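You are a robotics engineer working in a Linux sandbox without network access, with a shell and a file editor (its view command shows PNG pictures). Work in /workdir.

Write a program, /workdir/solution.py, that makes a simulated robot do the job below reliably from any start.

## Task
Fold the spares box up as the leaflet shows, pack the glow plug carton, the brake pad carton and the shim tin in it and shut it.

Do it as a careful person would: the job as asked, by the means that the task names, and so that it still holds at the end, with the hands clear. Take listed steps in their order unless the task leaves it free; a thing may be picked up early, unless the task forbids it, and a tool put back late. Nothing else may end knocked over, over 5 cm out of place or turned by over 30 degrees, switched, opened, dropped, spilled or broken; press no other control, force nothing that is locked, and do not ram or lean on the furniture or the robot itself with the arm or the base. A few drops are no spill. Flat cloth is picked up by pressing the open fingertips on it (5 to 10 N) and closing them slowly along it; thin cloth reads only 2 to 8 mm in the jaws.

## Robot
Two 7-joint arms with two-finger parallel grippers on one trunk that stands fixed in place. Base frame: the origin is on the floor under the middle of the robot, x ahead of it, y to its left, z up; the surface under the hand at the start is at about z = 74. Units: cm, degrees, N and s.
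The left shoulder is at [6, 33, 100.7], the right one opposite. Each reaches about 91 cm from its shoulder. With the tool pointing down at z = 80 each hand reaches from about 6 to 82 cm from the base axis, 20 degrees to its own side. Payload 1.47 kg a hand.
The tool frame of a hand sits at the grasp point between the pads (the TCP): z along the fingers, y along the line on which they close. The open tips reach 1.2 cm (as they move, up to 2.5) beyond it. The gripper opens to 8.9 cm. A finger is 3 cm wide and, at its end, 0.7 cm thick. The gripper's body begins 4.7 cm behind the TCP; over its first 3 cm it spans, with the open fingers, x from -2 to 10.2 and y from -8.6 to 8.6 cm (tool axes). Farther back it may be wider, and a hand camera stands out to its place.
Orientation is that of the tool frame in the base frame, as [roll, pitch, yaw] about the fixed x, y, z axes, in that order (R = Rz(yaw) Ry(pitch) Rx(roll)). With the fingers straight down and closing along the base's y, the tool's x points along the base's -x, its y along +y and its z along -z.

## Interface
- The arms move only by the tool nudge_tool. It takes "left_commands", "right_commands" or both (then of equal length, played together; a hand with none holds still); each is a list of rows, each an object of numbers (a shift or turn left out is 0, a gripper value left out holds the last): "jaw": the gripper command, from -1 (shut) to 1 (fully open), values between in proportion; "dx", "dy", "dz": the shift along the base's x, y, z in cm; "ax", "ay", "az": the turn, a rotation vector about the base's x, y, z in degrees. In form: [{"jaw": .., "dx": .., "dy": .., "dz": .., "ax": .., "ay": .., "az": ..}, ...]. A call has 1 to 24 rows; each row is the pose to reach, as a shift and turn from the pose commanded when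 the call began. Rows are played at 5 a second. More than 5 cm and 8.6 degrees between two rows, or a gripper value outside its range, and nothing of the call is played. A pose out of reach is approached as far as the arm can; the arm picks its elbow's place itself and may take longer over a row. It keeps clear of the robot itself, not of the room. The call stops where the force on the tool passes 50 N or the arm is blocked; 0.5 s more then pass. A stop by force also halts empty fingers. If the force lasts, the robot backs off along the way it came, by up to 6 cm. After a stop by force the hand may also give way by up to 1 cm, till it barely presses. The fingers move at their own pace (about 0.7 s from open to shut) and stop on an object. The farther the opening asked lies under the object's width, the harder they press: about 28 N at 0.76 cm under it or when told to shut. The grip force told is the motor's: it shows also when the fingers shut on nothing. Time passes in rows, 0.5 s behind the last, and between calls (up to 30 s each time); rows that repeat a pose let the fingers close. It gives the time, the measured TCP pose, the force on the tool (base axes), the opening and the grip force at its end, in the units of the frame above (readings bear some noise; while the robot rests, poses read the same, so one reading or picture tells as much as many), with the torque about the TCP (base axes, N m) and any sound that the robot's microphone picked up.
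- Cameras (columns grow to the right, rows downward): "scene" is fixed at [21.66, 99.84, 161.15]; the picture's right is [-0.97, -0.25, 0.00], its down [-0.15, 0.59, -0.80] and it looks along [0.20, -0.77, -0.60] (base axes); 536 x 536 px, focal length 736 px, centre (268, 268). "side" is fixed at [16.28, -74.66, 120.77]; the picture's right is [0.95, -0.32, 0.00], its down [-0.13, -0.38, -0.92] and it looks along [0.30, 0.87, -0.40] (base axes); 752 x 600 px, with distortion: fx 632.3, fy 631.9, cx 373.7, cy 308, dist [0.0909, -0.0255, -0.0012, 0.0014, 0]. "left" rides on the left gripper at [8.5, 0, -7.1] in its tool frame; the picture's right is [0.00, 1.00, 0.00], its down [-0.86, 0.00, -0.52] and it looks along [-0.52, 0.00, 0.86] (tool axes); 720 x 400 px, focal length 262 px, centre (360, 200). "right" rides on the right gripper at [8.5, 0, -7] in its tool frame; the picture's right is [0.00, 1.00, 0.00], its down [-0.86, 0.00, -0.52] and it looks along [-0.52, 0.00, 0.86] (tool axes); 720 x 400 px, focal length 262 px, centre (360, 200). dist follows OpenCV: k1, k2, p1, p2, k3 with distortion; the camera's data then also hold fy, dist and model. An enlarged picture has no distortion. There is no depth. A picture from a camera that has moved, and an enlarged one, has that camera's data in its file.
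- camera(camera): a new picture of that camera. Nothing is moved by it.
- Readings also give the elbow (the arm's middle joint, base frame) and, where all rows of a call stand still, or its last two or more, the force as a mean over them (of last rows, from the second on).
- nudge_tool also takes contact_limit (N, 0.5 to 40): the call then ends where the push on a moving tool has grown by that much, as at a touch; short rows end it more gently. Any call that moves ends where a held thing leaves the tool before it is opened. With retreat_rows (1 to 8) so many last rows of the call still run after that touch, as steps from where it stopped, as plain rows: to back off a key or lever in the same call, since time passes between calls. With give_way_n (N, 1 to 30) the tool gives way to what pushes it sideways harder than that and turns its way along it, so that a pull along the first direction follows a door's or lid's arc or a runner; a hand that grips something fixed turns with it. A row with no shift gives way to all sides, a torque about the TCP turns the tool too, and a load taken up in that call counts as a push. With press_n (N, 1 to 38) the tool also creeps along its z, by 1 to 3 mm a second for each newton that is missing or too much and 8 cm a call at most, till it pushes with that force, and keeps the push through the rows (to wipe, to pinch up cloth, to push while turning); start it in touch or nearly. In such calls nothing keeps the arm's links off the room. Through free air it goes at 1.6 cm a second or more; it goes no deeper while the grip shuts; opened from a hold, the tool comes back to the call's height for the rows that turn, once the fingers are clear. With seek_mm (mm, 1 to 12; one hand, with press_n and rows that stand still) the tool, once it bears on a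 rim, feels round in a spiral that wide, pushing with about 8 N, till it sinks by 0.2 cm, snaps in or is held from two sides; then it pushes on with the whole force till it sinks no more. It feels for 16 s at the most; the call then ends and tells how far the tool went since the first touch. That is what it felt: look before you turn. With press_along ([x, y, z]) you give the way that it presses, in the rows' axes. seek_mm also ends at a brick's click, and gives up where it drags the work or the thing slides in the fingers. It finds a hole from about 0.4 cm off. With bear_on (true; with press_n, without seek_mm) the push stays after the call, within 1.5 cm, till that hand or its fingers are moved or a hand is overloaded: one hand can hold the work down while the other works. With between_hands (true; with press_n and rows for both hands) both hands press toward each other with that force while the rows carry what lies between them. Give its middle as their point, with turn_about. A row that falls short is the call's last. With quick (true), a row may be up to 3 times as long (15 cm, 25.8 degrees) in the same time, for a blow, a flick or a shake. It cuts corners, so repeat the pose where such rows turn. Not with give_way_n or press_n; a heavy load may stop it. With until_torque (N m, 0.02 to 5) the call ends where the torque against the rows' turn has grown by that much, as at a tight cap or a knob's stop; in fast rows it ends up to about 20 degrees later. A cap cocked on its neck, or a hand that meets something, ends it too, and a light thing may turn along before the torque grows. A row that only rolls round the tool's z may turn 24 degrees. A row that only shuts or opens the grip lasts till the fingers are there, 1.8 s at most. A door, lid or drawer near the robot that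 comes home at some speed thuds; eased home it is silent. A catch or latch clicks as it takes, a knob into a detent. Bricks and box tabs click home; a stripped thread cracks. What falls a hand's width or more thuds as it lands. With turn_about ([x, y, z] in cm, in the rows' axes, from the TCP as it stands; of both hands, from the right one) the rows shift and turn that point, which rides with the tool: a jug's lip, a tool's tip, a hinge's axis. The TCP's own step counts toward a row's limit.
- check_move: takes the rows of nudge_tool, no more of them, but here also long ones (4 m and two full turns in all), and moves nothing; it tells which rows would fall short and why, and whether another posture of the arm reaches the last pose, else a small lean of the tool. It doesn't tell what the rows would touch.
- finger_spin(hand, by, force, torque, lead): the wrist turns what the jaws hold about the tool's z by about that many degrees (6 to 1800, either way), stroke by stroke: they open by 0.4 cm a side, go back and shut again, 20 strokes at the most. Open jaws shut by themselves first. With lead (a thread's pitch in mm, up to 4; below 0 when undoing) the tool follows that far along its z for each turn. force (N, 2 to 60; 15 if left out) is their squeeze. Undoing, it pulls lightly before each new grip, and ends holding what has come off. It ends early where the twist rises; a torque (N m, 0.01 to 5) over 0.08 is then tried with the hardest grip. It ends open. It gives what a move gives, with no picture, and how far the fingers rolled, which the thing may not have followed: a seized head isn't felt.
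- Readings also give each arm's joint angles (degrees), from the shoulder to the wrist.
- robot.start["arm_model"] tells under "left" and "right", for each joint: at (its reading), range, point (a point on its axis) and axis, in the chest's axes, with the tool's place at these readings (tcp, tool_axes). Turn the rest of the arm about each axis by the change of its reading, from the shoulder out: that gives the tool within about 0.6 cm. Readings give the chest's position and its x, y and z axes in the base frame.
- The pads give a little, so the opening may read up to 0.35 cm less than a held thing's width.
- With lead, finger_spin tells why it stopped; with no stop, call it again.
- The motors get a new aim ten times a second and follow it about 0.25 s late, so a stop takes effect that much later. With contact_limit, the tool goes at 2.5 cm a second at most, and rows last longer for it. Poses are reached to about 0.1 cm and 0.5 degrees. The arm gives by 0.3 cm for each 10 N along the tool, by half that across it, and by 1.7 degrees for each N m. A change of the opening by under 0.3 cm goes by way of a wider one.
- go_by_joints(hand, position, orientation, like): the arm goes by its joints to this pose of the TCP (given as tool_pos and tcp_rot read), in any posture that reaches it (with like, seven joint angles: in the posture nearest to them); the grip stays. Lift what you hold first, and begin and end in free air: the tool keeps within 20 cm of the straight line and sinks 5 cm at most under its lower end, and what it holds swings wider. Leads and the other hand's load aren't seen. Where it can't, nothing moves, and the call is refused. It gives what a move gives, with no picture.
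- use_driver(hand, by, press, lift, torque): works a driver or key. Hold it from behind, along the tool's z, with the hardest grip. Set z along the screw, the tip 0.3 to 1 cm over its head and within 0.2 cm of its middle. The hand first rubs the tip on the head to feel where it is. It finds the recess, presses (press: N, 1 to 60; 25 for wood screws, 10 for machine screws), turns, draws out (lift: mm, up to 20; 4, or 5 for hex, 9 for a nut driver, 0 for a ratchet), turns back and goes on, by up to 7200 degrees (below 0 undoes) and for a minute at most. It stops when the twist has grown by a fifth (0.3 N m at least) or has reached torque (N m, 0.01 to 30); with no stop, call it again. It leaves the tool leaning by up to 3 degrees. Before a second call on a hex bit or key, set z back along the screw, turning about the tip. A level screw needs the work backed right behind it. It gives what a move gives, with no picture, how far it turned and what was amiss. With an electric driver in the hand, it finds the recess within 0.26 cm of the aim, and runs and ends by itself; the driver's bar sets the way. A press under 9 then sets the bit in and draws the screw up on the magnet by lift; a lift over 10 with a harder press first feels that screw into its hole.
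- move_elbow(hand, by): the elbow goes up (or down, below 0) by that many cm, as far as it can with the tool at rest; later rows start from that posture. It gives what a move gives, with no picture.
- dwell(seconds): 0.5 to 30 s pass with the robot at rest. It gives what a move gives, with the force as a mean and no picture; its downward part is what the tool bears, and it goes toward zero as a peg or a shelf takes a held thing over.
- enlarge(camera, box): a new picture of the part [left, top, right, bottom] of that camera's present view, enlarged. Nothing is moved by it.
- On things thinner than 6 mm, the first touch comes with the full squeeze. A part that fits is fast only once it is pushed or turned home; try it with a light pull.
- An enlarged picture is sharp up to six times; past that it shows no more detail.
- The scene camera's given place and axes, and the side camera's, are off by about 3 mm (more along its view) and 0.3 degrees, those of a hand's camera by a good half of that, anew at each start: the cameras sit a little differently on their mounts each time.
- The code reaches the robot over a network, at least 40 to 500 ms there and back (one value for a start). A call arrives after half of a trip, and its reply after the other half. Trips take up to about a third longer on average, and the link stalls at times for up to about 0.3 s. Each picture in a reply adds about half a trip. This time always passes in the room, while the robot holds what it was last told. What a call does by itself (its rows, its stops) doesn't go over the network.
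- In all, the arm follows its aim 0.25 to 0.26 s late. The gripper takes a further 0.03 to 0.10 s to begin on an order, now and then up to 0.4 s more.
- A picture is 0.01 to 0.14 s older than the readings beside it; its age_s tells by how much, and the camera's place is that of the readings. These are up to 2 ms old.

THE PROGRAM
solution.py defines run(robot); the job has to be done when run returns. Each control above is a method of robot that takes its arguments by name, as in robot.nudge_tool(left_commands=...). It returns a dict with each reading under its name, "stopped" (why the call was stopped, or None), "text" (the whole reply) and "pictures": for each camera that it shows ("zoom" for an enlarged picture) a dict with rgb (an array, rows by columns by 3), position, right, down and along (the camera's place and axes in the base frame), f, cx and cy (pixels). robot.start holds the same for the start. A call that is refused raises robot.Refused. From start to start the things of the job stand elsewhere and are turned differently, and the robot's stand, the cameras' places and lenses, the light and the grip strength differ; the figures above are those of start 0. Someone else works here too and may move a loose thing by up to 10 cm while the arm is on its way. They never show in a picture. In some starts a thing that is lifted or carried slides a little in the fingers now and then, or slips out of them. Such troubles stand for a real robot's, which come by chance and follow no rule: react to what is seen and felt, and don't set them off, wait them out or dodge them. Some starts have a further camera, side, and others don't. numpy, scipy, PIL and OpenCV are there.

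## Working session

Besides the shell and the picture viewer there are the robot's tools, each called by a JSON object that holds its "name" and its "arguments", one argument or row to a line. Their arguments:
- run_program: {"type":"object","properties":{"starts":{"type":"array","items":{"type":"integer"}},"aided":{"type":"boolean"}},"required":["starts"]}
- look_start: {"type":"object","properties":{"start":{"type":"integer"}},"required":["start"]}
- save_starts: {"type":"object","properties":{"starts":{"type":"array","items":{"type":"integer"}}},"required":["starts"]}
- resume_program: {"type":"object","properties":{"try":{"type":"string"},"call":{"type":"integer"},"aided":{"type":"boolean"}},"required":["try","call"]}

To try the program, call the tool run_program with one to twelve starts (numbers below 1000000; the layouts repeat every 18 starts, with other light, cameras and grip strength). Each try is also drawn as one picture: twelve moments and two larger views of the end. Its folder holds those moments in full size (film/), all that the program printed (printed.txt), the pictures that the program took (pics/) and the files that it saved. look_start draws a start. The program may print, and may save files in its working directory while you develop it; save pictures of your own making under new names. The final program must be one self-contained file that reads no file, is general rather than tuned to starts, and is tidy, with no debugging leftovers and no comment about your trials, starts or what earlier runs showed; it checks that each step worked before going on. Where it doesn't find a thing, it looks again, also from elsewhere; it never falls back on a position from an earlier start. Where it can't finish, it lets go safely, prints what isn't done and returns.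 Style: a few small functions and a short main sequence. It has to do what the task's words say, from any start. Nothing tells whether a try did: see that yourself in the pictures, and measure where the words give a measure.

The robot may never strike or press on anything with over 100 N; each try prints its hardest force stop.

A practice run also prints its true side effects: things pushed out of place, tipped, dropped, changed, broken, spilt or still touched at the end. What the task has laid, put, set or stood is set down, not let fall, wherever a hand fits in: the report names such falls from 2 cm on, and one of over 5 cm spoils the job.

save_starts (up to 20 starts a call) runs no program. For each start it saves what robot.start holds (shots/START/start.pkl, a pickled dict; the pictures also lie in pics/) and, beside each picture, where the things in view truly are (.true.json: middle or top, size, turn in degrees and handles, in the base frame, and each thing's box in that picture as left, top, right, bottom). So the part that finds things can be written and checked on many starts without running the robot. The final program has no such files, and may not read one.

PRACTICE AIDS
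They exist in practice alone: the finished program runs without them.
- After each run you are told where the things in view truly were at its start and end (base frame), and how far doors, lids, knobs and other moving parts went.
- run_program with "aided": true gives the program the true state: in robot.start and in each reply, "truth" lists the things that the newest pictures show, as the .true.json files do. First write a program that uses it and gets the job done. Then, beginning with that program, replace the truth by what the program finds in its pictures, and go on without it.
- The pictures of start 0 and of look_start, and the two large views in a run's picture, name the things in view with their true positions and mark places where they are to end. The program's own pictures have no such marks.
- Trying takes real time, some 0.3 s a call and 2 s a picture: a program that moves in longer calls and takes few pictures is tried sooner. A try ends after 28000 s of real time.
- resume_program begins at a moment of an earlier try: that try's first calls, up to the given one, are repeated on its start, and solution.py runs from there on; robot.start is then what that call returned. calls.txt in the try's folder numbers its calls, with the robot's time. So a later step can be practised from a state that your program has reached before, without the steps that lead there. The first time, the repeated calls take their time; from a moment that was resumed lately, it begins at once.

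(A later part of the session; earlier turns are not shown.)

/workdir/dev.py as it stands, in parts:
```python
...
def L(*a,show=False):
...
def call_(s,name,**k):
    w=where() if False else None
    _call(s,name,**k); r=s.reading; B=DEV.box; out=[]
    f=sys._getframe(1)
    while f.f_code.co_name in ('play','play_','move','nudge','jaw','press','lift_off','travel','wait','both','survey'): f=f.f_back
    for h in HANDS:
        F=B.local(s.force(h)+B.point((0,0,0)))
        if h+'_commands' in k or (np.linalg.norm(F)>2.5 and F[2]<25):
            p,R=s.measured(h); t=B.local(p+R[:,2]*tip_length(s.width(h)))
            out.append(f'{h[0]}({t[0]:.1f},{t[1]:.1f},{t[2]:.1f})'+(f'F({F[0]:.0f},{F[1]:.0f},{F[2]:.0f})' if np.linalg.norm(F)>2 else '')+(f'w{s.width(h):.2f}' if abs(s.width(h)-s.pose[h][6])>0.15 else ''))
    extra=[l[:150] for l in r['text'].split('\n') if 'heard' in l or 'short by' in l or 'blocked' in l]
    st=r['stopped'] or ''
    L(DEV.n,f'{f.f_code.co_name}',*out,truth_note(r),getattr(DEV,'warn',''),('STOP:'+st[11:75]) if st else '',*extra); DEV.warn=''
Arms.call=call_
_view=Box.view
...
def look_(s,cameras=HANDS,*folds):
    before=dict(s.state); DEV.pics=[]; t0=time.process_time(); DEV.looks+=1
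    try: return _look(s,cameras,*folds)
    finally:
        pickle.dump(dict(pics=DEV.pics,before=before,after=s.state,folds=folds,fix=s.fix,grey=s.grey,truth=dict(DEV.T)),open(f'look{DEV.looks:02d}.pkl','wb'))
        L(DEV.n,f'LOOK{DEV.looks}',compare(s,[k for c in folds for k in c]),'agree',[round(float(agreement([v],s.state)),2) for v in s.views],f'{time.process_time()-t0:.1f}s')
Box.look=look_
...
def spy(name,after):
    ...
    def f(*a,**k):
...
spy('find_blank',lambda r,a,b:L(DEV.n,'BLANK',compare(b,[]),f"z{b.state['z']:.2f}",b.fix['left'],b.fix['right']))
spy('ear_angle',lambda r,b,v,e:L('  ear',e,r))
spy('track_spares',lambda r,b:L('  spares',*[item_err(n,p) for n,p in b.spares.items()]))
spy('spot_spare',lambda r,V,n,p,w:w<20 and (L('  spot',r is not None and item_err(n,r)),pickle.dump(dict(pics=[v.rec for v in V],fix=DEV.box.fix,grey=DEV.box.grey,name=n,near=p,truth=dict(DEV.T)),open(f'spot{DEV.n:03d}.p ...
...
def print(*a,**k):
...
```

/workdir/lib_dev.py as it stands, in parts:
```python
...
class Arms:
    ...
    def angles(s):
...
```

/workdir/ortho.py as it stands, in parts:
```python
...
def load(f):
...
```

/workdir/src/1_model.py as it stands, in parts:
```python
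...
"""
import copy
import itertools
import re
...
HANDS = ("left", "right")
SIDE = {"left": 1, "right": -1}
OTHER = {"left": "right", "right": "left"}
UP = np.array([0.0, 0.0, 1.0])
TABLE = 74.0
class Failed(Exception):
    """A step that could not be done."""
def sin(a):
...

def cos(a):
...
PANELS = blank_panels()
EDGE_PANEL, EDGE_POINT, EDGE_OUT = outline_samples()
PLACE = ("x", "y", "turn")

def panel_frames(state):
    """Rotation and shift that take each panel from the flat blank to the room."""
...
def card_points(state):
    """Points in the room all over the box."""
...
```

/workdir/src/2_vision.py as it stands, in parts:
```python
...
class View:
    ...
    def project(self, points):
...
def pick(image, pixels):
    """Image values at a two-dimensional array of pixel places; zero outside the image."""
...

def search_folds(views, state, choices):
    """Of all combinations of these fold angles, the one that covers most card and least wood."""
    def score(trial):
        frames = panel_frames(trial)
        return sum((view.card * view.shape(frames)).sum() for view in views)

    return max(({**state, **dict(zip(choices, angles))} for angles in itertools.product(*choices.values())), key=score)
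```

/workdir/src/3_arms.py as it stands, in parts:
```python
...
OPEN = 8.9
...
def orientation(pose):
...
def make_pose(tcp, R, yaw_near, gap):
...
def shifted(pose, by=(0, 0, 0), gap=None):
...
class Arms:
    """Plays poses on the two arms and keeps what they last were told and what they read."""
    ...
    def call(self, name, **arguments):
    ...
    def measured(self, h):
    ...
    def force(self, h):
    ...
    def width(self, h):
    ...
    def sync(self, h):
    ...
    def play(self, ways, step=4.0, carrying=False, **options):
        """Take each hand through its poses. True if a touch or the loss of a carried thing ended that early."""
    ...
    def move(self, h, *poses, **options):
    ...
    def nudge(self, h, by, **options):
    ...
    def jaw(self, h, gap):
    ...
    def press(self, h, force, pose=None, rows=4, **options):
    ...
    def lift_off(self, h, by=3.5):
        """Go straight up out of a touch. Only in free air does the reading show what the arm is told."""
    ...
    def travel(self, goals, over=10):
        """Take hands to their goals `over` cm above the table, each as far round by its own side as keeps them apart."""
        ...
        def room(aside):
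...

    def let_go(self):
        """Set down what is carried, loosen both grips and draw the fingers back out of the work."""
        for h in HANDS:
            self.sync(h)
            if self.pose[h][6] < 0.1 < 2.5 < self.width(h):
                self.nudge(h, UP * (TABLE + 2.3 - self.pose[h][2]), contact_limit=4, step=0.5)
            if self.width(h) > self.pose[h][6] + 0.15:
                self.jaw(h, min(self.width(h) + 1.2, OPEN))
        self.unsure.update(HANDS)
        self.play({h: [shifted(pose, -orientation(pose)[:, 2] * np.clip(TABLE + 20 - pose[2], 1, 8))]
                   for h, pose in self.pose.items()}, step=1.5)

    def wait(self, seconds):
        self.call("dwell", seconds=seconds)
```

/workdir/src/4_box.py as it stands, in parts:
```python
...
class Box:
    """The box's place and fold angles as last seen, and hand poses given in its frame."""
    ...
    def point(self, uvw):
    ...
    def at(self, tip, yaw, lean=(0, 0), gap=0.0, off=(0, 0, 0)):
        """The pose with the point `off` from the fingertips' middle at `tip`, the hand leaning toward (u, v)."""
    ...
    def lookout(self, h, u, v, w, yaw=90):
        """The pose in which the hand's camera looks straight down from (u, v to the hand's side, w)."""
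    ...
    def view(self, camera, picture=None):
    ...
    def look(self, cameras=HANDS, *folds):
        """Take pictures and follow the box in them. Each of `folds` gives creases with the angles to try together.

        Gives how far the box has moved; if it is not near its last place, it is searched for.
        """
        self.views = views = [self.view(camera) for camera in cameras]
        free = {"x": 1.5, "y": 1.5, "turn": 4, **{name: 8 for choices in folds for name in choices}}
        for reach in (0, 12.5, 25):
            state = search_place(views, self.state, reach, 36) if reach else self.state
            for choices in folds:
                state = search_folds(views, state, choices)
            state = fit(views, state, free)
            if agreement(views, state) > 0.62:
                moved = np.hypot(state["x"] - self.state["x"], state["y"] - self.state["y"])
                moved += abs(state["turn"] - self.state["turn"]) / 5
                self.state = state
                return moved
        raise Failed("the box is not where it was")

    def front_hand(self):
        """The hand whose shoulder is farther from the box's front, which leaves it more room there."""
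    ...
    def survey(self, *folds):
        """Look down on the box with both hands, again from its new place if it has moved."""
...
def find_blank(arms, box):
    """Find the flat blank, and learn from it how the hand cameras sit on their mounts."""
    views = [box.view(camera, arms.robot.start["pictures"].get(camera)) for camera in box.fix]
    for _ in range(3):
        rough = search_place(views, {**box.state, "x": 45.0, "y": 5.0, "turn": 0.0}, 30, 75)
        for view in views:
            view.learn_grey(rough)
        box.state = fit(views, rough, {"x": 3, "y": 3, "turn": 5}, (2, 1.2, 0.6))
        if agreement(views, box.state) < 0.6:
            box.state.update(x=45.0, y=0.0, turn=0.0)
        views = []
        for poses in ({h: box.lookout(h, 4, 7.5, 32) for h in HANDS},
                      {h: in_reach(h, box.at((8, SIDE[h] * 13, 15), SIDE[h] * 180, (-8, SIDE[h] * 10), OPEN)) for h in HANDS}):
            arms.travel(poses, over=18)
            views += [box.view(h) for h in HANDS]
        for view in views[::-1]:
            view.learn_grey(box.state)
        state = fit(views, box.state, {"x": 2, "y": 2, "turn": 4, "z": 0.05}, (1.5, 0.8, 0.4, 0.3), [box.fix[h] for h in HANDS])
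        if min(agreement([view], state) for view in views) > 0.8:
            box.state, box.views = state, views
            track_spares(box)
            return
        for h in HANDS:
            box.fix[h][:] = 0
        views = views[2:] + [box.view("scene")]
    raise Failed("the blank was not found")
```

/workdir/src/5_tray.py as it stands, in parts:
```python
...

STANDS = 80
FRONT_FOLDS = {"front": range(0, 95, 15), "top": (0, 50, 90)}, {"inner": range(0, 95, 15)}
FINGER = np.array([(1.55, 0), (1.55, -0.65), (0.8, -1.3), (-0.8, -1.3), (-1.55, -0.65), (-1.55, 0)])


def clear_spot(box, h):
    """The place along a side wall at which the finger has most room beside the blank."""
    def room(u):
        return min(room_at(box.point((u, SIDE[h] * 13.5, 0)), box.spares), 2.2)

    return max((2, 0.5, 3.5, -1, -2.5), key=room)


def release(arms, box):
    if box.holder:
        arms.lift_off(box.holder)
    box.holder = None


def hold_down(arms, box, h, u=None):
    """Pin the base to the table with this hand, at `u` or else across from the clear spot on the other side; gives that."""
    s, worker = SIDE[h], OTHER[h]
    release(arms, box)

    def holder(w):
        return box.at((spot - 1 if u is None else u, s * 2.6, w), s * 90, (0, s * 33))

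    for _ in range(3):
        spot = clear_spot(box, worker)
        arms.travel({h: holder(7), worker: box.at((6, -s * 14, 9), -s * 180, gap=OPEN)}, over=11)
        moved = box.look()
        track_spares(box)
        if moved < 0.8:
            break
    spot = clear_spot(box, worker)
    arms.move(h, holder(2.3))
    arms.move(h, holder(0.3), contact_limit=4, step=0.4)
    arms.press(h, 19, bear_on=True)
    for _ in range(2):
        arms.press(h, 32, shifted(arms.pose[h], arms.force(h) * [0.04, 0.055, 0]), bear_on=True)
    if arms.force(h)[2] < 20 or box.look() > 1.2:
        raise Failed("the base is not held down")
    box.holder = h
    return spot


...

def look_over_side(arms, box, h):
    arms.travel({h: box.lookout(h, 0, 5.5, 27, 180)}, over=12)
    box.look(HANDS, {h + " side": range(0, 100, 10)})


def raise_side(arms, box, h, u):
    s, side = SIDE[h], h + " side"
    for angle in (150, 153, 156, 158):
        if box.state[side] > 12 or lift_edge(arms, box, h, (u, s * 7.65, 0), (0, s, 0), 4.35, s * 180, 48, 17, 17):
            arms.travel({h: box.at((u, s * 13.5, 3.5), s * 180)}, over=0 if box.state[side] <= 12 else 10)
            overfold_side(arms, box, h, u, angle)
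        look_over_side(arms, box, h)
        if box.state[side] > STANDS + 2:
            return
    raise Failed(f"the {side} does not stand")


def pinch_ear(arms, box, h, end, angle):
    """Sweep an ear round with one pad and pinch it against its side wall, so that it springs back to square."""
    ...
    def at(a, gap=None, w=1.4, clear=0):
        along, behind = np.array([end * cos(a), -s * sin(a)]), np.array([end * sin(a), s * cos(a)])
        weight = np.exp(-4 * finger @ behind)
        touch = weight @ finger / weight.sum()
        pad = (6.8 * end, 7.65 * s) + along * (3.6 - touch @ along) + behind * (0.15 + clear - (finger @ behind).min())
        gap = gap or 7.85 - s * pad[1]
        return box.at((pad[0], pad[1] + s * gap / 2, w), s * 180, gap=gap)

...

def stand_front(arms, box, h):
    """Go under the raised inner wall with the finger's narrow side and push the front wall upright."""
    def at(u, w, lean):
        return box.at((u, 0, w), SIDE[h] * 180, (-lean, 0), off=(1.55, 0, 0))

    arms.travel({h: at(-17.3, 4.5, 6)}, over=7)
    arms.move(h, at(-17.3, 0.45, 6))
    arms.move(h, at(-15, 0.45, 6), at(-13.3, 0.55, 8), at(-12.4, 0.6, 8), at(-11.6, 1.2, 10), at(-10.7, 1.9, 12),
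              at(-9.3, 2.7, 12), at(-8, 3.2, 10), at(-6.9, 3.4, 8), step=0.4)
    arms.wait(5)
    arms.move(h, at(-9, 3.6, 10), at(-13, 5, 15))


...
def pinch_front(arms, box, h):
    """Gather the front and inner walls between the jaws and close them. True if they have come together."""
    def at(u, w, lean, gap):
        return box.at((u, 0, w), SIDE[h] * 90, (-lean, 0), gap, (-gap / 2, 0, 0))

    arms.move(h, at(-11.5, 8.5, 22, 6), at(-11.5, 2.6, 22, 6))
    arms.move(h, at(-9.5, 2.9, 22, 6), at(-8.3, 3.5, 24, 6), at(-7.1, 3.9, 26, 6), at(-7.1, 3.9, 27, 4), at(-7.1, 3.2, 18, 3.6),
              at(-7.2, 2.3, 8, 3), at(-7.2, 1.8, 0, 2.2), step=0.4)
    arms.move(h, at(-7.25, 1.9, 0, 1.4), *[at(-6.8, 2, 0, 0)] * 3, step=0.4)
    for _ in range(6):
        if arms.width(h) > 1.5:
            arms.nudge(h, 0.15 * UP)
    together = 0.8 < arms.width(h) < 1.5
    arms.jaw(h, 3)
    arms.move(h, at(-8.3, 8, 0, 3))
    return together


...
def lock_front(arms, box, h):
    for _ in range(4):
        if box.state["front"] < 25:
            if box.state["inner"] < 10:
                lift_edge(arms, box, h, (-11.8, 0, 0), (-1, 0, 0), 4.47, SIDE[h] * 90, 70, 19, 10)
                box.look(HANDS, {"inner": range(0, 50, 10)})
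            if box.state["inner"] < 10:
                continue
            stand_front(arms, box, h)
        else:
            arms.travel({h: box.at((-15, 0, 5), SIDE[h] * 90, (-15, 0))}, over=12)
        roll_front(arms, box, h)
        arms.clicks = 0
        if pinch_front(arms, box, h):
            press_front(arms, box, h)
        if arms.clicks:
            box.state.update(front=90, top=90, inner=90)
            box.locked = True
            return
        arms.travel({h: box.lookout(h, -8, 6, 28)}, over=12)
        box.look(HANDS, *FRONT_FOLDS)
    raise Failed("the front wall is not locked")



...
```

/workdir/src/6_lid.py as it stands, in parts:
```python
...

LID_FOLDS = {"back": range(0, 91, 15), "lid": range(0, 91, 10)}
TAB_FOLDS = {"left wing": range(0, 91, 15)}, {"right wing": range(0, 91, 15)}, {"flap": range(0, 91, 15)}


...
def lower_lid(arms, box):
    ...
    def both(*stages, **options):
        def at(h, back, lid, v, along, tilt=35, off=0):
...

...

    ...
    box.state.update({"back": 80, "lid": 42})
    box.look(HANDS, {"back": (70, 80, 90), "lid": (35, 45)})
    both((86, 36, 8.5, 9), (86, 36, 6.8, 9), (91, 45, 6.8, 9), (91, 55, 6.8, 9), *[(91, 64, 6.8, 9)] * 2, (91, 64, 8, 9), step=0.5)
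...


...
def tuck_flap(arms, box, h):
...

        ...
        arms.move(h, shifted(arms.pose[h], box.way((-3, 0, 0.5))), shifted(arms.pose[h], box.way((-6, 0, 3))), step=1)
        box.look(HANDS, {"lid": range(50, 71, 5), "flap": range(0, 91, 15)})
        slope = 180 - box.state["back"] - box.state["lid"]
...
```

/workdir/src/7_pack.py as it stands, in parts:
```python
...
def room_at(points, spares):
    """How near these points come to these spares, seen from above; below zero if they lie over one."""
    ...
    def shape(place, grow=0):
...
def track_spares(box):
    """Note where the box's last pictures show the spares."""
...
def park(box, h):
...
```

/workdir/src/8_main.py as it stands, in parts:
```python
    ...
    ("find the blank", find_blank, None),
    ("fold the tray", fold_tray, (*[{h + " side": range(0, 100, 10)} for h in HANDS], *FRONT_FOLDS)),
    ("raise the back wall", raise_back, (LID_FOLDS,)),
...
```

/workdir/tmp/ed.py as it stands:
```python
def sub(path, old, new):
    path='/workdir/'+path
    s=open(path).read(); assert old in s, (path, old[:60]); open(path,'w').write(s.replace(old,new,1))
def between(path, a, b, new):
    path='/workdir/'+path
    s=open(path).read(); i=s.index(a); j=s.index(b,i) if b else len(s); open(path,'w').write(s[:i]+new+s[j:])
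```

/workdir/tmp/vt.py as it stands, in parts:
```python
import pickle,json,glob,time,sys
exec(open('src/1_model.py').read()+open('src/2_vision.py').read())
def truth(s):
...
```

```bash
cd /workdir; cat > tmp/lay.py <<'E'
import pickle,json,glob,numpy as np
np.set_printoptions(precision=1,suppress=True,linewidth=200)
for s in range(18):
    st=pickle.load(open(f'shots/{s}/start.pkl','rb'))
    T={}
    for f in glob.glob(f'shots/{s}/pics/*.true.json'):
        d=json.load(open(f))
        for t in (d if isinstance(d,list) else d.get('things',d.get('truth',[]))): T[t['name']]=t
    b=T['spares box']; c=np.array(b['centre'][:2]); a=np.radians(b['yaw']+90); R=np.array([[np.cos(a),-np.sin(a)],[np.sin(a),np.cos(a)]])
    print(s,c,round(b['yaw']+90),{k[:4]:np.round((np.array(T[k]['centre'][:2])-c)@R,1).tolist() for k in T if k in('glow plug carton','brake pad carton','shim tin') or 'leaf' in k}, 'L',st['left_joint angles'][:3],'R',st['right_joint angles'][:3])
print(T.keys())
print(json.dumps(st['arm_model'])[:1500])
E
python3 tmp/lay.py
```

```text
0 [42. -3.] 4 {'glow': [-9.6, 22.0], 'brak': [-1.0, 20.1], 'shim': [-4.3, -16.5]} L [63.5, -23.0, -48.4] R [83.5, -17.5, -51.9]
1 [35.6 21.8] -31 {'glow': [16.0, -20.7], 'brak': [10.6, 16.3], 'shim': [20.0, -28.3]} L [68.2, -49.4, -47.1] R [30.0, 1.7, 5.0]
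2 [43.9 -8. ] -20 {'glow': [-11.8, 17.2], 'brak': [-2.0, 20.9], 'shim': [5.8, -17.2]} L [-26.9, 18.9, 43.3] R [81.0, -29.1, -50.2]
3 [45.  -7.3] 8 {'glow': [-5.8, 20.2], 'brak': [11.5, 17.2], 'shim': [-6.7, -21.1]} L [27.5, -4.7, 2.8] R [79.2, -33.3, -45.2]
4 [49.6  3. ] 18 {'glow': [-11.4, 19.4], 'brak': [0.8, 18.8], 'shim': [-20.5, -26.7]} L [39.4, -15.9, -14.5] R [83.0, -26.9, -47.7]
5 [36.6 -3.4] 2 {'glow': [-10.6, 18.3], 'brak': [3.3, 17.7], 'shim': [-5.1, -24.0]} L [11.5, -2.1, 4.8] R [-57.2, 39.7, 83.8]
6 [40.1  2.1] -23 {'glow': [-1.5, 19.0], 'brak': [-7.5, 16.7], 'shim': [4.8, -21.5]} L [31.6, -22.0, -18.4] R [56.0, -10.9, -26.3]
7 [42.6 -8.4] -16 {'glow': [-7.0, 20.0], 'brak': [-23.6, 15.6], 'shim': [6.0, -18.9]} L [60.7, -20.1, -21.6] R [77.4, -37.9, -43.2]
8 [43.7 -0.2] -32 {'glow': [-16.6, 13.2], 'brak': [-0.8, 18.8], 'shim': [0.9, -22.3]} L [38.2, -21.0, -16.1] R [83.3, -19.6, -51.1]
9 [44.1 -1.6] -17 {'glow': [-12.3, 15.0], 'brak': [-23.8, 12.5], 'shim': [6.3, -17.0]} L [38.3, -18.2, -15.4] R [81.6, -29.2, -46.7]
10 [56.  -3.8] 35 {'glow': [-7.9, 19.3], 'brak': [13.2, 17.0], 'shim': [-5.5, -20.6]} L [72.8, -24.1, -41.3] R [91.7, -37.8, -51.5]
11 [35.7 14. ] -6 {'glow': [-5.5, 15.6], 'brak': [19.3, 16.7], 'shim': [8.3, -25.3]} L [-63.7, -16.2, 48.0] R [18.8, 17.7, 20.3]
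12 [37.6  3.3] -31 {'glow': [-18.1, 11.4], 'brak': [-2.6, 19.7], 'shim': [9.1, -19.5]} L [77.1, -26.6, -56.8] R [62.3, -21.6, -23.1]
13 [45.2 -3. ] 30 {'glow': [7.7, 20.1], 'brak': [21.4, 15.0], 'shim': [-11.3, -18.1]} L [81.2, -26.4, -58.0] R [84.9, -23.6, -49.7]
14 [40.5  1.7] 16 {'glow': [19.1, 13.9], 'brak': [-6.1, 20.6], 'shim': [-10.8, -22.0]} L [79.1, -18.3, -59.5] R [42.8, -8.3, -13.6]
15 [42.2 -8.3] 2 {'glow': [-13.0, 17.0], 'brak': [-2.4, 19.0], 'shim': [-4.3, -18.6]} L [41.8, -14.7, -4.1] R [74.6, -42.7, -41.2]
16 [48.9 -8.7] 1 {'glow': [-13.3, 17.6], 'brak': [16.3, 16.4], 'shim': [-1.8, -18.7]} L [27.9, -2.4, 4.0] R [78.5, -14.6, -61.1]
17 [53.9 -4.4] 47 {'glow': [1.4, 20.8], 'brak': [10.5, 20.9], 'shim': [12.0, -23.8]} L [92.8, -38.5, -64.3] R [-58.8, 29.3, 76.9]
dict_keys(['spares box', 'glow plug carton', 'spares box inside', 'brake pad carton', 'shim tin', 'spares box right front ear', 'spares box right side', 'spares box inner wall', 'spares box wall top', 'spares box left lid wing', 'spares box front wall', 'spares box left back ear', 'spares box left side', 'spares box right back ear', 'spares box lid', 'spares box back wall'])
{"left": {"at": [92.77, -38.54, -64.32, 118.61, -34.53, 82.1, -140.23], "range": [[-175.0, 175.0], [-116.0, 118.0], [-175.0, 175.0], [-3.0, 181.0], [-175.0, 175.0], [-95.0, 178.0], [-175.0, 175.0]], "point": [[6.0, 33.0, 0.0], [6.0, 33.0, 0.0], [6.88, 51.24, 22.92], [11.52, 49.23, 24.33], [41.09, 30.35, 25.95], [41.09, 30.35, 25.95], [46.93, 25.49, 16.25]], "axis": [[0.0, 0.0, -1.0], [0.9988, -0.0483, 0.0], [-0.0301, -0.6224, -0.7821], [0.4669, 0.6831, -0.5615], [-0.7614, 0.6335, 0.1375], [0.6396, 0.7687, -0.0001], [0.0, 0.0, 1.0]], "slides": [false, false, false, false, false, false, false], "tcp": [46.93, 25.49, 1.27], "tool_axes":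 [[-1.0, -0.0001, 0.0], [-0.0001, 1.0, 0.0], [0.0, 0.0, -1.0]]}, "right": {"at": [-58.75, 29.3, 76.91, 99.48, -29.51, 75.34, -155.53], "range": [[-175.0, 175.0], [-116.0, 118.0], [-175.0, 175.0], [-3.0, 181.0], [-175.0, 175.0], [-95.0, 178.0], [-175.0, 175.0]], "point": [[6.0, -33.0, 0.0], [6.0, -33.0, 0.0], [13.44, -45.26, 25.55], [18.35, -43.49, 24.97], [51.64, -32.53, 22.83], [51.64, -32.53, 22.83], [58.56, -29.38, 13.14]], "axis": [[0.0, 0.0, 1.0], [0.8549, 0.5188, 0.0], [0.2538, -0.4183, 0.8721], [-0.2471, 0.8437, 0.4766], [0.8806, 0.4008, -0.2529], [-0.4143, 0.9102, 0.0], [0.0001, 0.0001, -1.0]], "slides": [false, false, false, false, false, false, false], "tcp": [58.56, -29.38, -1.84], "tool_axes": [[-1.0, 0.0, -0.0001], [0.0, 1.0, 0.0001], [0.0001, 0.0001, -1.0]]}}
```

```bash
cd /workdir; cat > tmp/m.py <<'E'
import sys,cv2,numpy as np
ims=[cv2.imread(f) for f in sys.argv[3:]]
H=int(sys.argv[2]); cols=int(sys.argv[1])
ims=[cv2.resize(i,(int(i.shape[1]*H/i.shape[0]),H),interpolation=cv2.INTER_AREA) for i in ims]
rows=[np.hstack(ims[i:i+cols]) for i in range(0,len(ims),cols)]
W=max(r.shape[1] for r in rows)
cv2.imwrite('/workdir/tmp/a.png',np.vstack([np.pad(r,((0,0),(0,W-r.shape[1]),(0,0))) for r in rows]))
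E
python3 tmp/m.py 2 500 shots/1/pics/000_scene.png shots/1/pics/000_side.png shots/11/pics/000_scene.png shots/11/pics/000_left.png; grep -nE "short by|blocked|!!" runs/047_start1/log.txt | cut -c1-260 | head
```

```text
125:122 stand_front r(-18.8,-0.0,3.4)    right hand out of reach, approached as far as the arm can: row 1 (row 1: the arm would meet the robot's body; short by 1.0 cm and 0.0 degrees)
126:122 !! Mishap: a place is out of reach
127:123 let_go l(2.5,6.0,5.2) r(-19.5,-0.1,9.5)  box(35.6, 22.1, -29.0, 0)   right hand out of reach, approached as far as the arm can: row 5 (row 5: the arm would meet the other arm; short by 0.3 cm and 0.0 degrees)
128:123 !! Mishap: a place is out of reach
129:124 let_go l(2.4,6.7,6.3) r(-19.5,-0.1,9.5)    right hand out of reach, approached as far as the arm can: row 1 (row 1: the arm would meet the other arm; short by 1.4 cm and 0.0 degrees)
130:124 !! Mishap: a place is out of reach
131:125 let_go l(2.4,7.5,7.5) r(-19.5,-0.1,9.5)    right hand out of reach, approached as far as the arm can: row 1 (row 1: the arm would meet the other arm; short by 1.4 cm and 0.0 degrees)
132:125 !! Mishap: a place is out of reach
133:126 let_go l(2.5,8.3,8.4) r(-19.5,-0.1,9.5)    right hand out of reach, approached as far as the arm can: row 1 (row 1: the arm would meet the other arm; short by 1.3 cm and 0.0 degrees)
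134:126 !! Mishap: a place is out of reach
```

View /workdir/tmp/a.png

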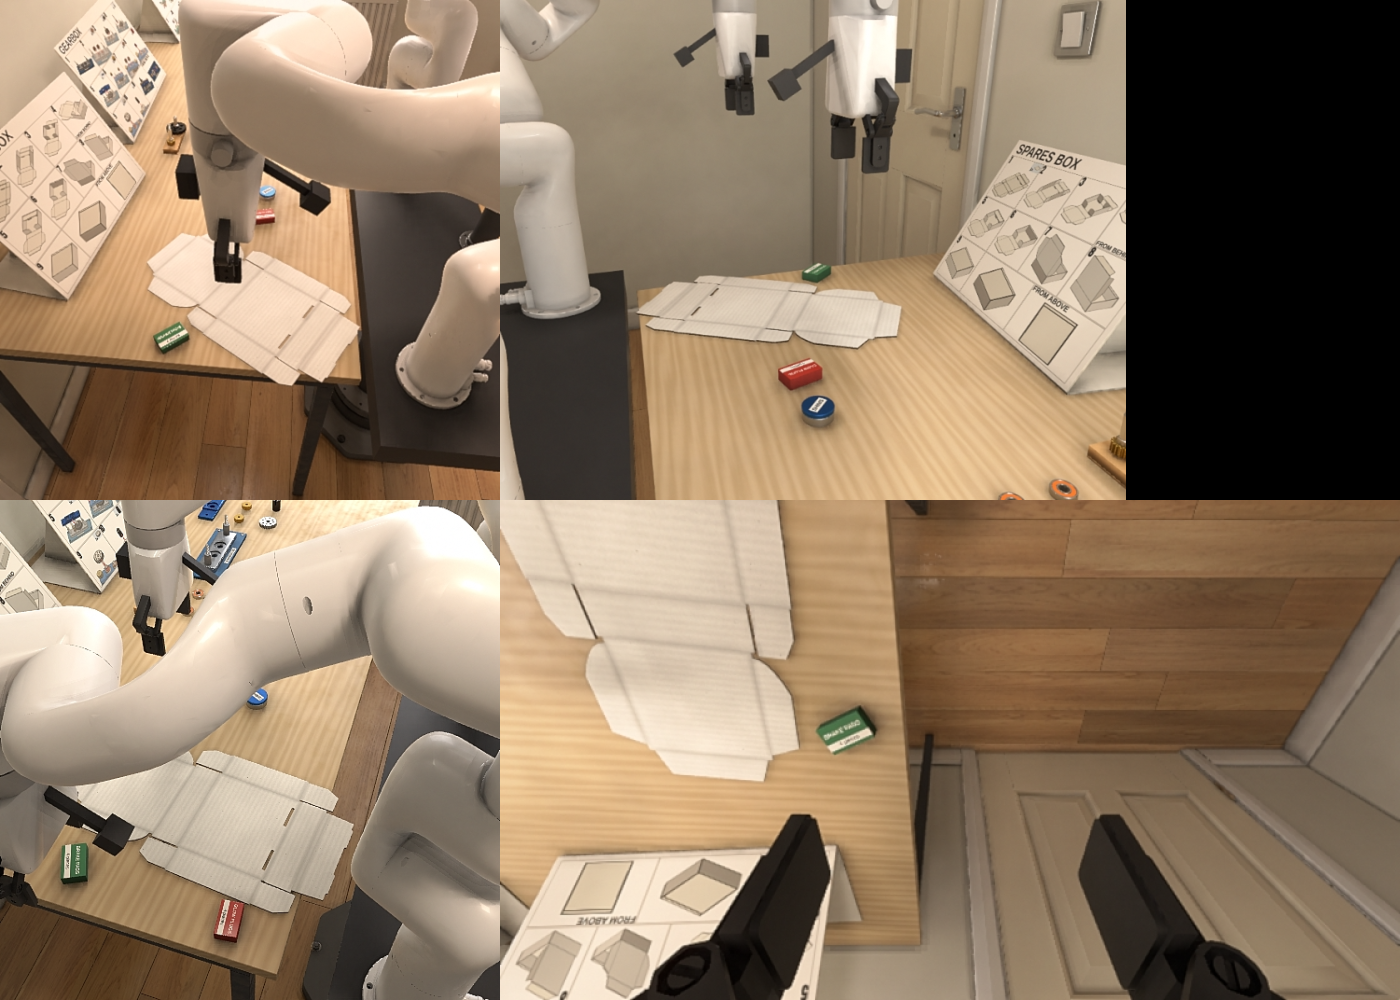

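```bash
cd /workdir; awk '/== lock_front/{p=1} p' runs/045_start0/log.txt | cut -c1-170 | head -75
```

```text
== lock_front ['left'] call 102 t=188.7
103 lift_edge l(-17.6,0.0,2.5)w0.00   
104 lift_edge l(-17.6,0.0,0.6)   
105 lift_edge l(-17.5,-0.2,-0.1)   STOP:row 6 (left hand): the force on the tool changed by as much as w
106 lift_edge l(-17.5,-0.1,-0.1)   
107 lift_edge l(-16.8,-0.2,-0.1)F(-3,2,6)   
108 lift_edge l(-16.7,-0.2,-0.1)F(-7,3,6)   
109 lift_edge l(-16.7,-0.2,-0.1)F(-9,1,4)   
110 lift_edge l(-13.7,-0.1,3.8)F(-9,6,11) WT=11 IW=57 box(42.5, -2.9, 3.0, 0)  
111 lift_edge l(-18.0,-0.2,4.3) WT=2 IW=25  
113 LOOK11 err(0.01,-0.03,0.2) IW=27/25 agree [1.04, 1.02] 0.3s
114 stand_front l(-18.9,0.0,4.4)   
115 stand_front l(-18.9,0.0,0.2)   
116 stand_front l(-12.1,-0.1,1.7)F(-5,-0,1) FW=41 WT=7 IW=30  GAP-0.1 
117 stand_front l(-8.7,-0.0,3.1)F(-3,1,1) LF=90 FW=91 WT=4 IW=26  GAP-0.1 
118 stand_front l(-8.7,-0.0,3.1)F(-4,1,1)   
119 stand_front l(-14.5,-0.1,4.4) LF=88 FW=50  
120 roll_front l(-14.4,-0.0,4.8)   
121 roll_front l(-6.6,0.0,6.2)F(-3,0,0) LF=90 FW=91 WT=7 IW=31  
122 roll_front l(-3.9,-0.2,3.0)F(2,1,5) RS=88 FW=87 WT=83 IW=53  
123 roll_front l(-3.9,-0.2,2.9)F(2,0,5) WT=86  
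124 roll_front l(-8.8,-0.0,8.5) LF=88 RF=89 FW=52 WT=48 IW=28  
125 pinch_front l(-8.7,-0.3,3.6)w6.02   
126 pinch_front l(-5.7,-0.2,3.2)F(-2,0,4)w3.21 LF=90 RF=90 FW=91 WT=75 IW=40  GAP0.9 
127 pinch_front l(-6.2,-0.2,2.3)w2.23 LS=90 RS=90 FW=89 WT=96 IW=51  STOP:row 3 (left hand): the held thing left the tool; the commanded p
128 pinch_front l(-6.1,-0.2,2.1)F(-3,-0,6) LF=92 RF=92 FW=91  
129 pinch_front l(-6.4,-0.2,2.0)F(5,-6,-2)w1.85 LF=90 RF=90 FW=88 IW=63  
130 pinch_front l(-6.4,-0.1,2.0)F(5,-5,-6)w1.85   
131 pinch_front l(-6.5,-0.1,2.1)F(4,-4,-7)w1.85 WT=94  
132 pinch_front l(-6.5,-0.1,2.1)F(5,-5,-7)w1.78 IW=65  
133 pinch_front l(-6.5,-0.1,2.2)F(5,-4,-8)w1.71 WT=89 IW=72  
134 pinch_front l(-6.9,0.0,2.4)F(2,-6,-8)w0.96 FW=90 WT=70 IW=110  
135 pinch_front l(-6.9,0.0,2.4)w2.95 IW=108  
136 pinch_front l(-6.7,-0.1,8.3)   
137 press_front l(-6.6,-0.1,6.4)w0.00   
138 press_front l(-6.7,-0.0,4.7)   STOP:row 7 (left hand): the force on the tool changed by as much as w
139 press_front l(-6.6,-0.0,4.7)F(-6,9,21) RS=88 WT=69  
140 press_front l(-6.7,-0.1,7.1) LS=88 LF=88 RF=88 FW=52 WT=53 IW=64  
141 press_front l(-6.9,0.0,5.9)   
142 press_front l(-6.7,0.1,4.6) LS=89 WT=56 IW=66  STOP:row 7 (left hand): the force on the tool changed by as much as w
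143 press_front l(-6.5,0.0,4.4)F(-5,8,21) RS=90 LF=93 RF=94 FW=55 WT=54 IW=69  
144 press_front l(-6.6,0.0,6.7) LS=88 RS=87 LF=88 RF=90 FW=52 IW=64  
145 lock_front l(-8.4,9.1,16.4)w8.90   
147 LOOK12 err(0.04,0.02,-0.2) FW=55/52 WT=20/54 IW=99/64 agree [0.99, 1.04] 0.3s
148 lock_front l(-15.3,-0.0,5.0)w0.01   
149 roll_front l(-14.3,0.0,4.9)   
150 roll_front l(-6.4,0.1,6.0)   
151 roll_front l(-4.0,0.1,2.6) FW=46  
152 roll_front   
153 roll_front l(-8.6,0.2,8.5)   
154 pinch_front l(-8.4,-0.2,3.9)w6.07   
155 pinch_front l(-5.7,0.1,3.0)F(-3,-0,1)w3.21 LF=90 FW=90 WT=56 IW=65  GAP0.9 
156 pinch_front l(-6.3,0.1,2.2)F(-3,0,-0)w2.19 FW=88 WT=70 IW=82  STOP:row 3 (left hand): the held thing left the tool; the commanded p
157 pinch_front l(-6.2,0.0,2.0)F(-4,2,4) RF=92 FW=91  
158 pinch_front l(-6.9,0.0,2.0)F(-2,-1,0)w0.92 RF=90 IW=110  
159 pinch_front l(-6.8,0.0,2.1)w2.93 WT=72 IW=107  
160 pinch_front l(-6.8,0.1,8.0)   
161 press_front l(-6.8,-0.0,5.8)w0.00 WT=74  
162 press_front l(-6.8,-0.1,4.6) RS=89 WT=82 IW=97  STOP:row 7 (left hand): the force on the tool changed by as much as w heard: click, click
163 press_front l(-6.6,-0.1,4.5)F(-4,9,21) WT=88 IW=91  
164 press_front l(-6.7,-0.4,6.8)   
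165 run r(2.2,-2.9,2.4)  box(42.1, -3.1, 2.0, 0)  
== raise_back [] call 165 t=320.8
166 raise_back l(0.1,5.9,8.5) r(0.2,-3.0,9.3)w1.53   GAP-2.4 STOP:row 7 (right hand): the force on the tool passed its limit at 55
^^
  File "solution.py", line 764, in raise_back
    arms.travel({grip: pinch(8, 3), h: under(18, 8)}, over=11)
    ~~~~~~~~~~~^^^^^^^^^^^^^^^^^^^^^^^^^^^^^^^^^^^^^^^^^^^^^^^
  File "solution.py", line 410, in travel
    self.play({h: [raised(self.pose[h]), raised(goal), goal] for h, goal in goals.items()})
    ~~~~~~~~~^^^^^^^^^^^^^^^^^^^^^^^^^^^^^^^^^^^^^^^^^^^^^^^^^^^^^^^^^^^^^^^^^^^^^^^^^^^^^^
  File "solution.py", line 378, in play
    raise Failed(stopped or "a place is out of reach")
<run_path>.Failed: stopped in row 7 (right hand): the force on the tool passed its limit at 55 N (the readings are from after the stop) (hand on the other arm); the comma
```

```bash
cd /workdir; cp -r src tmp/src_047; cat > tmp/e1.py <<'E'
import sys; sys.path.insert(0,'/workdir/tmp')
from ed import *
# ---- vision: folds as lists of candidates
sub('src/1_model.py','import copy\n','import contextlib\nimport copy\n')
between('src/2_vision.py','def search_folds',None,'''def every(angles):
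    """All combinations of these creases' angles."""
    return [dict(zip(angles, choice)) for choice in itertools.product(*angles.values())]


def search_folds(views, state, choices):
    """Of these choices of fold angles, the one that covers most card and least wood."""
    def score(trial):
        frames = panel_frames(trial)
        return sum((view.card * view.shape(frames)).sum() for view in views)

    return max(({**state, **choice} for choice in choices), key=score)
''')
sub('src/4_box.py','Each of `folds` gives creases with the angles to try together.','Each of `folds` is a list of fold angles to choose from.')
sub('src/4_box.py','for name in choices}}','for name in choices[0]}}')
sub('src/4_box.py','> 0.62:','> 0.55:')
sub('src/4_box.py','''    views = [box.view(camera, arms.robot.start["pictures"].get(camera)) for camera in box.fix]
''','''    views = [box.view(camera, arms.robot.start["pictures"].get(camera)) for camera in box.fix]
    arms.rest()
''')
sub('src/6_lid.py','''LID_FOLDS = {"back": range(0, 91, 15), "lid": range(0, 91, 10)}
TAB_FOLDS = {"left wing": range(0, 91, 15)}, {"right wing": range(0, 91, 15)}, {"flap": range(0, 91, 15)}
''','''LID_FOLDS = every({"back": range(0, 91, 15), "lid": range(0, 91, 10)})
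TAB_FOLDS = [every({tab: range(0, 91, 15)}) for tab in ("left wing", "right wing", "flap")]
''')
sub('src/6_lid.py','{"back": (70, 80, 90), "lid": (35, 45)}','every({"back": (70, 80, 90), "lid": (35, 45)})')
sub('src/6_lid.py','{"lid": range(50, 71, 5), "flap": range(0, 91, 15)}','every({"lid": range(50, 71, 5), "flap": range(0, 91, 15)})')
sub('src/8_main.py','(*[{h + " side": range(0, 100, 10)} for h in HANDS], *FRONT_FOLDS)','(*SIDE_FOLDS.values(), FRONT_FOLDS)')
# ---- arms
between('src/3_arms.py','    def let_go(self):','    def wait','''    def rest(self):
        """Go by the joints to a place high over the table, in the posture that leaves the shoulder most play."""
        for h in HANDS:
            with contextlib.suppress(self.robot.Refused):
                self.call("go_by_joints", hand=h, position=[52, 33 * SIDE[h], TABLE + 28], orientation=[180, 0, -90 * SIDE[h]],
                          like=[-60, 30, 70, 110, -25, 75, -60])
                self.pose[h] = make_pose(*self.measured(h), 90 * SIDE[h], self.pose[h][6])

    def let_go(self):
        """Set down what is carried, loosen both grips and draw the fingers back out of the work."""
        for h in sorted(HANDS, key=lambda h: self.force(h)[2]):
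            with contextlib.suppress(Failed):
                self.sync(h)
                if self.pose[h][6] < 0.1 < 2.5 < self.width(h):
                    self.nudge(h, UP * (TABLE + 2.3 - self.pose[h][2]), contact_limit=4, step=0.5)
                if self.width(h) > self.pose[h][6] + 0.15:
                    self.jaw(h, min(self.width(h) + 1.2, OPEN))
                if self.force(h)[2] > 5:
                    self.lift_off(h, 2)
                self.unsure.add(h)
                self.nudge(h, -orientation(self.pose[h])[:, 2] * np.clip(TABLE + 20 - self.pose[h][2], 1, 8), step=1.5)

''')
# ---- tray
between('src/5_tray.py','STANDS = 80','def release','''STANDS = 80
SIDE_FOLDS = {h: every({h + " side": range(0, 100, 10), h + " front ear": (0, 90), h + " back ear": (0, 90)}) for h in HANDS}
FRONT_FOLDS = [dict(zip(("front", "top", "inner"), angles)) for angles in
               ((0, 0, 0), (0, 2, 25), (25, 5, 25), (50, 5, 25), (52, 48, 28), (52, 53, 64), (70, 60, 70), (90, 90, 90))]
FINGER = np.array([(1.55, 0), (1.55, -0.65), (0.8, -1.3), (-0.8, -1.3), (-1.55, -0.65), (-1.55, 0)])


def clear_spot(box, h, shift=0):
    """The place along a side wall at which the finger has most room beside the blank, and that room."""
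    rooms = {u: min(room_at(box.point((u, SIDE[h] * 13.5, 0)) + shift, box.spares), 2.2) for u in (2, 0.5, 3.5, -1, -2.5)}
    return max(rooms.items(), key=lambda item: item[1])


def roomier_shift(box):
    """How to shift the blank over free table, so that its front is off the shoulders and its sides are clear of the spares."""
    card = card_points(box.state)
    beyond = np.array([box.point((30.5, v, 0)) for v in range(-10, 11, 4)])

    def in_the_way(shift):
        return max((pick(view.card, view.project(beyond + shift)[None]) > 0.5).sum() for view in box.views[:2])

    def cost(shift):
        near = min(np.hypot(*(box.point((-22, 0, 0)) + shift - (6, 33 * s, 0))[:2]) for s in SIDE.values())
        tight = sum(2.2 - clear_spot(box, h, shift)[1] for h in HANDS)
        pushed = room_at(np.concatenate([card + k * shift for k in (0.3, 0.6, 1)]), box.spares) < min(room_at(card, box.spares), 1)
        blocked = in_the_way(shift) > in_the_way(0) or abs(box.state["y"] + shift[1]) > max(abs(box.state["y"]), 12)
        return max(21 - near, 0) + 3 * tight + 9 * (pushed or blocked) + 0.4 * np.linalg.norm(shift) + 1.0 * shift.any()

    return min((np.array([dx, dy, 0.0]) for dx in np.arange(0, 10, 1.5) for dy in np.arange(-12, 13, 1.5)), key=cost)


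def make_room(arms, box):
    """Slide the blank along with a fingertip, if it lies too near a shoulder or a spare."""
    shift, h = roomier_shift(box), OTHER[box.front_hand()]
    if not shift.any():
        return
    arms.travel({h: box.at((4.5, 0, 2.5), SIDE[h] * 90), OTHER[h]: park(box, OTHER[h])}, over=14)
    arms.move(h, box.at((4.5, 0, 0), SIDE[h] * 90), contact_limit=4, step=0.4)
    arms.press(h, 8)
    arms.move(h, shifted(arms.pose[h], shift), step=0.8, press_n=8, press_along=[0, 0, -1])
    arms.lift_off(h)
    box.state.update(x=box.state["x"] + shift[0], y=box.state["y"] + shift[1])
    box.survey()
    track_spares(box)


def look_over_side(arms, box, h, *folds):
    arms.travel({h: box.lookout(h, 0, 6.5, 27)}, over=12)
    box.look(HANDS, *folds)


''')
sub('src/5_tray.py','''        spot = clear_spot(box, worker)
        arms.travel({h: holder(7), worker: box.at((6, -s * 14, 9), -s * 180, gap=OPEN)}, over=11)''','''        spot = clear_spot(box, worker)[0]
        arms.travel({h: holder(7), worker: box.lookout(worker, 0, 6.5, 27)}, over=11)''')
sub('src/5_tray.py','''    spot = clear_spot(box, worker)
    arms.move''','''    spot = clear_spot(box, worker)[0]
    arms.move''')
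between('src/5_tray.py','''def look_over_side(arms, box, h):
    arms.travel({h: box.lookout(h, 0, 5.5''','def raise_side','')
sub('src/5_tray.py','''        look_over_side(arms, box, h)
        if box.state[side] > STANDS + 2:''','''            box.state.update({h + " front ear": -10, h + " back ear": -10})
        look_over_side(arms, box, h, every({side: range(0, 100, 10)}))
        if box.state[side] > STANDS + 2:''')
between('src/5_tray.py','        gap = gap or 7.85','def stand_front','''        gap = 7.85 - s * pad[1] if gap is None else gap
        return box.at((pad[0], pad[1] + s * gap / 2, w), s * 180, gap=gap)

    arms.travel({h: at(-10, 0, 7, 1.2)}, over=9)
    sweep = [at(a, np.interp(a, [15, 75], [0, 5.5]), np.interp(a, [80, 115], [1, 1.4])) for a in np.linspace(-5, 115, 13)]
    arms.move(h, at(-10, 0, 1, 1.2), *sweep)
    arms.move(h, at(120, 4.6), at(125, 3.9), *[at(a) for a in np.linspace(130, angle, 4)])
    arms.wait(1)
    arms.move(h, at(130, 4), at(110, 5.5), at(95, 5.5), at(80, 5.5), at(75, 5.5, 7))


def fold_ears(arms, box, h):
    ears = {h + " back ear": 1, h + " front ear": -1}
    for angle in (163, 166, 168, None):
        out = [ear for ear in ears if box.state[ear] < 65]
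        if not out:
            return
        if not angle or box.state[h + " side"] < STANDS:
            break
        for ear in out:
            pinch_ear(arms, box, h, ears[ear], angle)
        look_over_side(arms, box, h, *[every({ear: (-10, 10, 30, 50, 90)}) for ear in ears], every({h + " side": range(60, 100, 10)}))
    raise Failed(f"the {h} ears do not stay in")


''')
sub('src/5_tray.py','''    together = 0.8 < arms.width(h) < 1.5
''','''    together = 0.8 < arms.width(h) < 1.5
    if together:
        arms.jaw(h, 0.6)
        arms.nudge(h, -UP, contact_limit=20, step=0.2)
''')
sub('src/5_tray.py','{"inner": range(0, 50, 10)}','every({"inner": range(0, 50, 10)})')
between('src/5_tray.py','''        if arms.clicks:
            box.state.update''',None,'''        arms.travel({h: box.lookout(h, -8, 6.5, 27)}, over=12)
        box.look(HANDS, FRONT_FOLDS)
        if box.state["front"] > 84 and arms.clicks:
            box.state.update({name: 90 for name in PANELS if name not in LID_PANELS})
            box.locked = True
            return
    raise Failed("the front wall is not locked")


def fold_tray(arms, box):
    """Side walls up, ears in, front wall up, over and locked. One hand always pins the base."""
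    if box.locked:
        return
    make_room(arms, box)
    front = box.front_hand()
    for h in (front, OTHER[front]):
        if box.state[h + " side"] < STANDS:
            raise_side(arms, box, h, hold_down(arms, box, OTHER[h]))
    if min(box.state[f"{OTHER[front]} {end} ear"] for end in ("front", "back")) < 65:
        if box.holder != front:
            hold_down(arms, box, front, 1)
        fold_ears(arms, box, OTHER[front])
    hold_down(arms, box, OTHER[front], 3.4)
    fold_ears(arms, box, front)
    lock_front(arms, box, front)
    release(arms, box)

''')
sub('src/5_tray.py','''        arms.clicks = 0
''','')
sub('src/1_model.py','PLACE = ("x", "y", "turn")','LID_PANELS = ("back", "lid", "flap", "left wing", "right wing")\nPLACE = ("x", "y", "turn")')
sub('dev.py',"spy('ear_angle',lambda r,b,v,e:L('  ear',e,r))\n","spy('roomier_shift',lambda r,b:L('  shift',r))\n")
sub('dev.py',"for k in c]),'agree'","for k in c[0]]),'agree'")
sub('dev.py',"    st=r['stopped'] or ''\n","    st=r['stopped'] or ''\n    if 'short by' in r['text'] or name=='go_by_joints': extra.append(str([np.round(r[h+'_joint angles']).astype(int).tolist() for h in HANDS]))\n")
E
python3 tmp/e1.py; cat > exp.py <<'E'
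def experiment(robot):
    arms=Arms(robot); box=Box(arms)
    for h in HANDS:
        try:
            arms.call("go_by_joints", hand=h, position=[52, 33 * SIDE[h], TABLE + 28], orientation=[180, 0, -90 * SIDE[h]], like=[-60, 30, 70, 110, -25, 75, -60])
            print(h,arms.reading['time_s'],arms.reading[h+'_joint angles'],make_pose(*arms.measured(h),90*SIDE[h],0))
        except robot.Refused as e: print(h,'refused',e)
E
./build.sh dev exp.py
```

```text
(no output)
```

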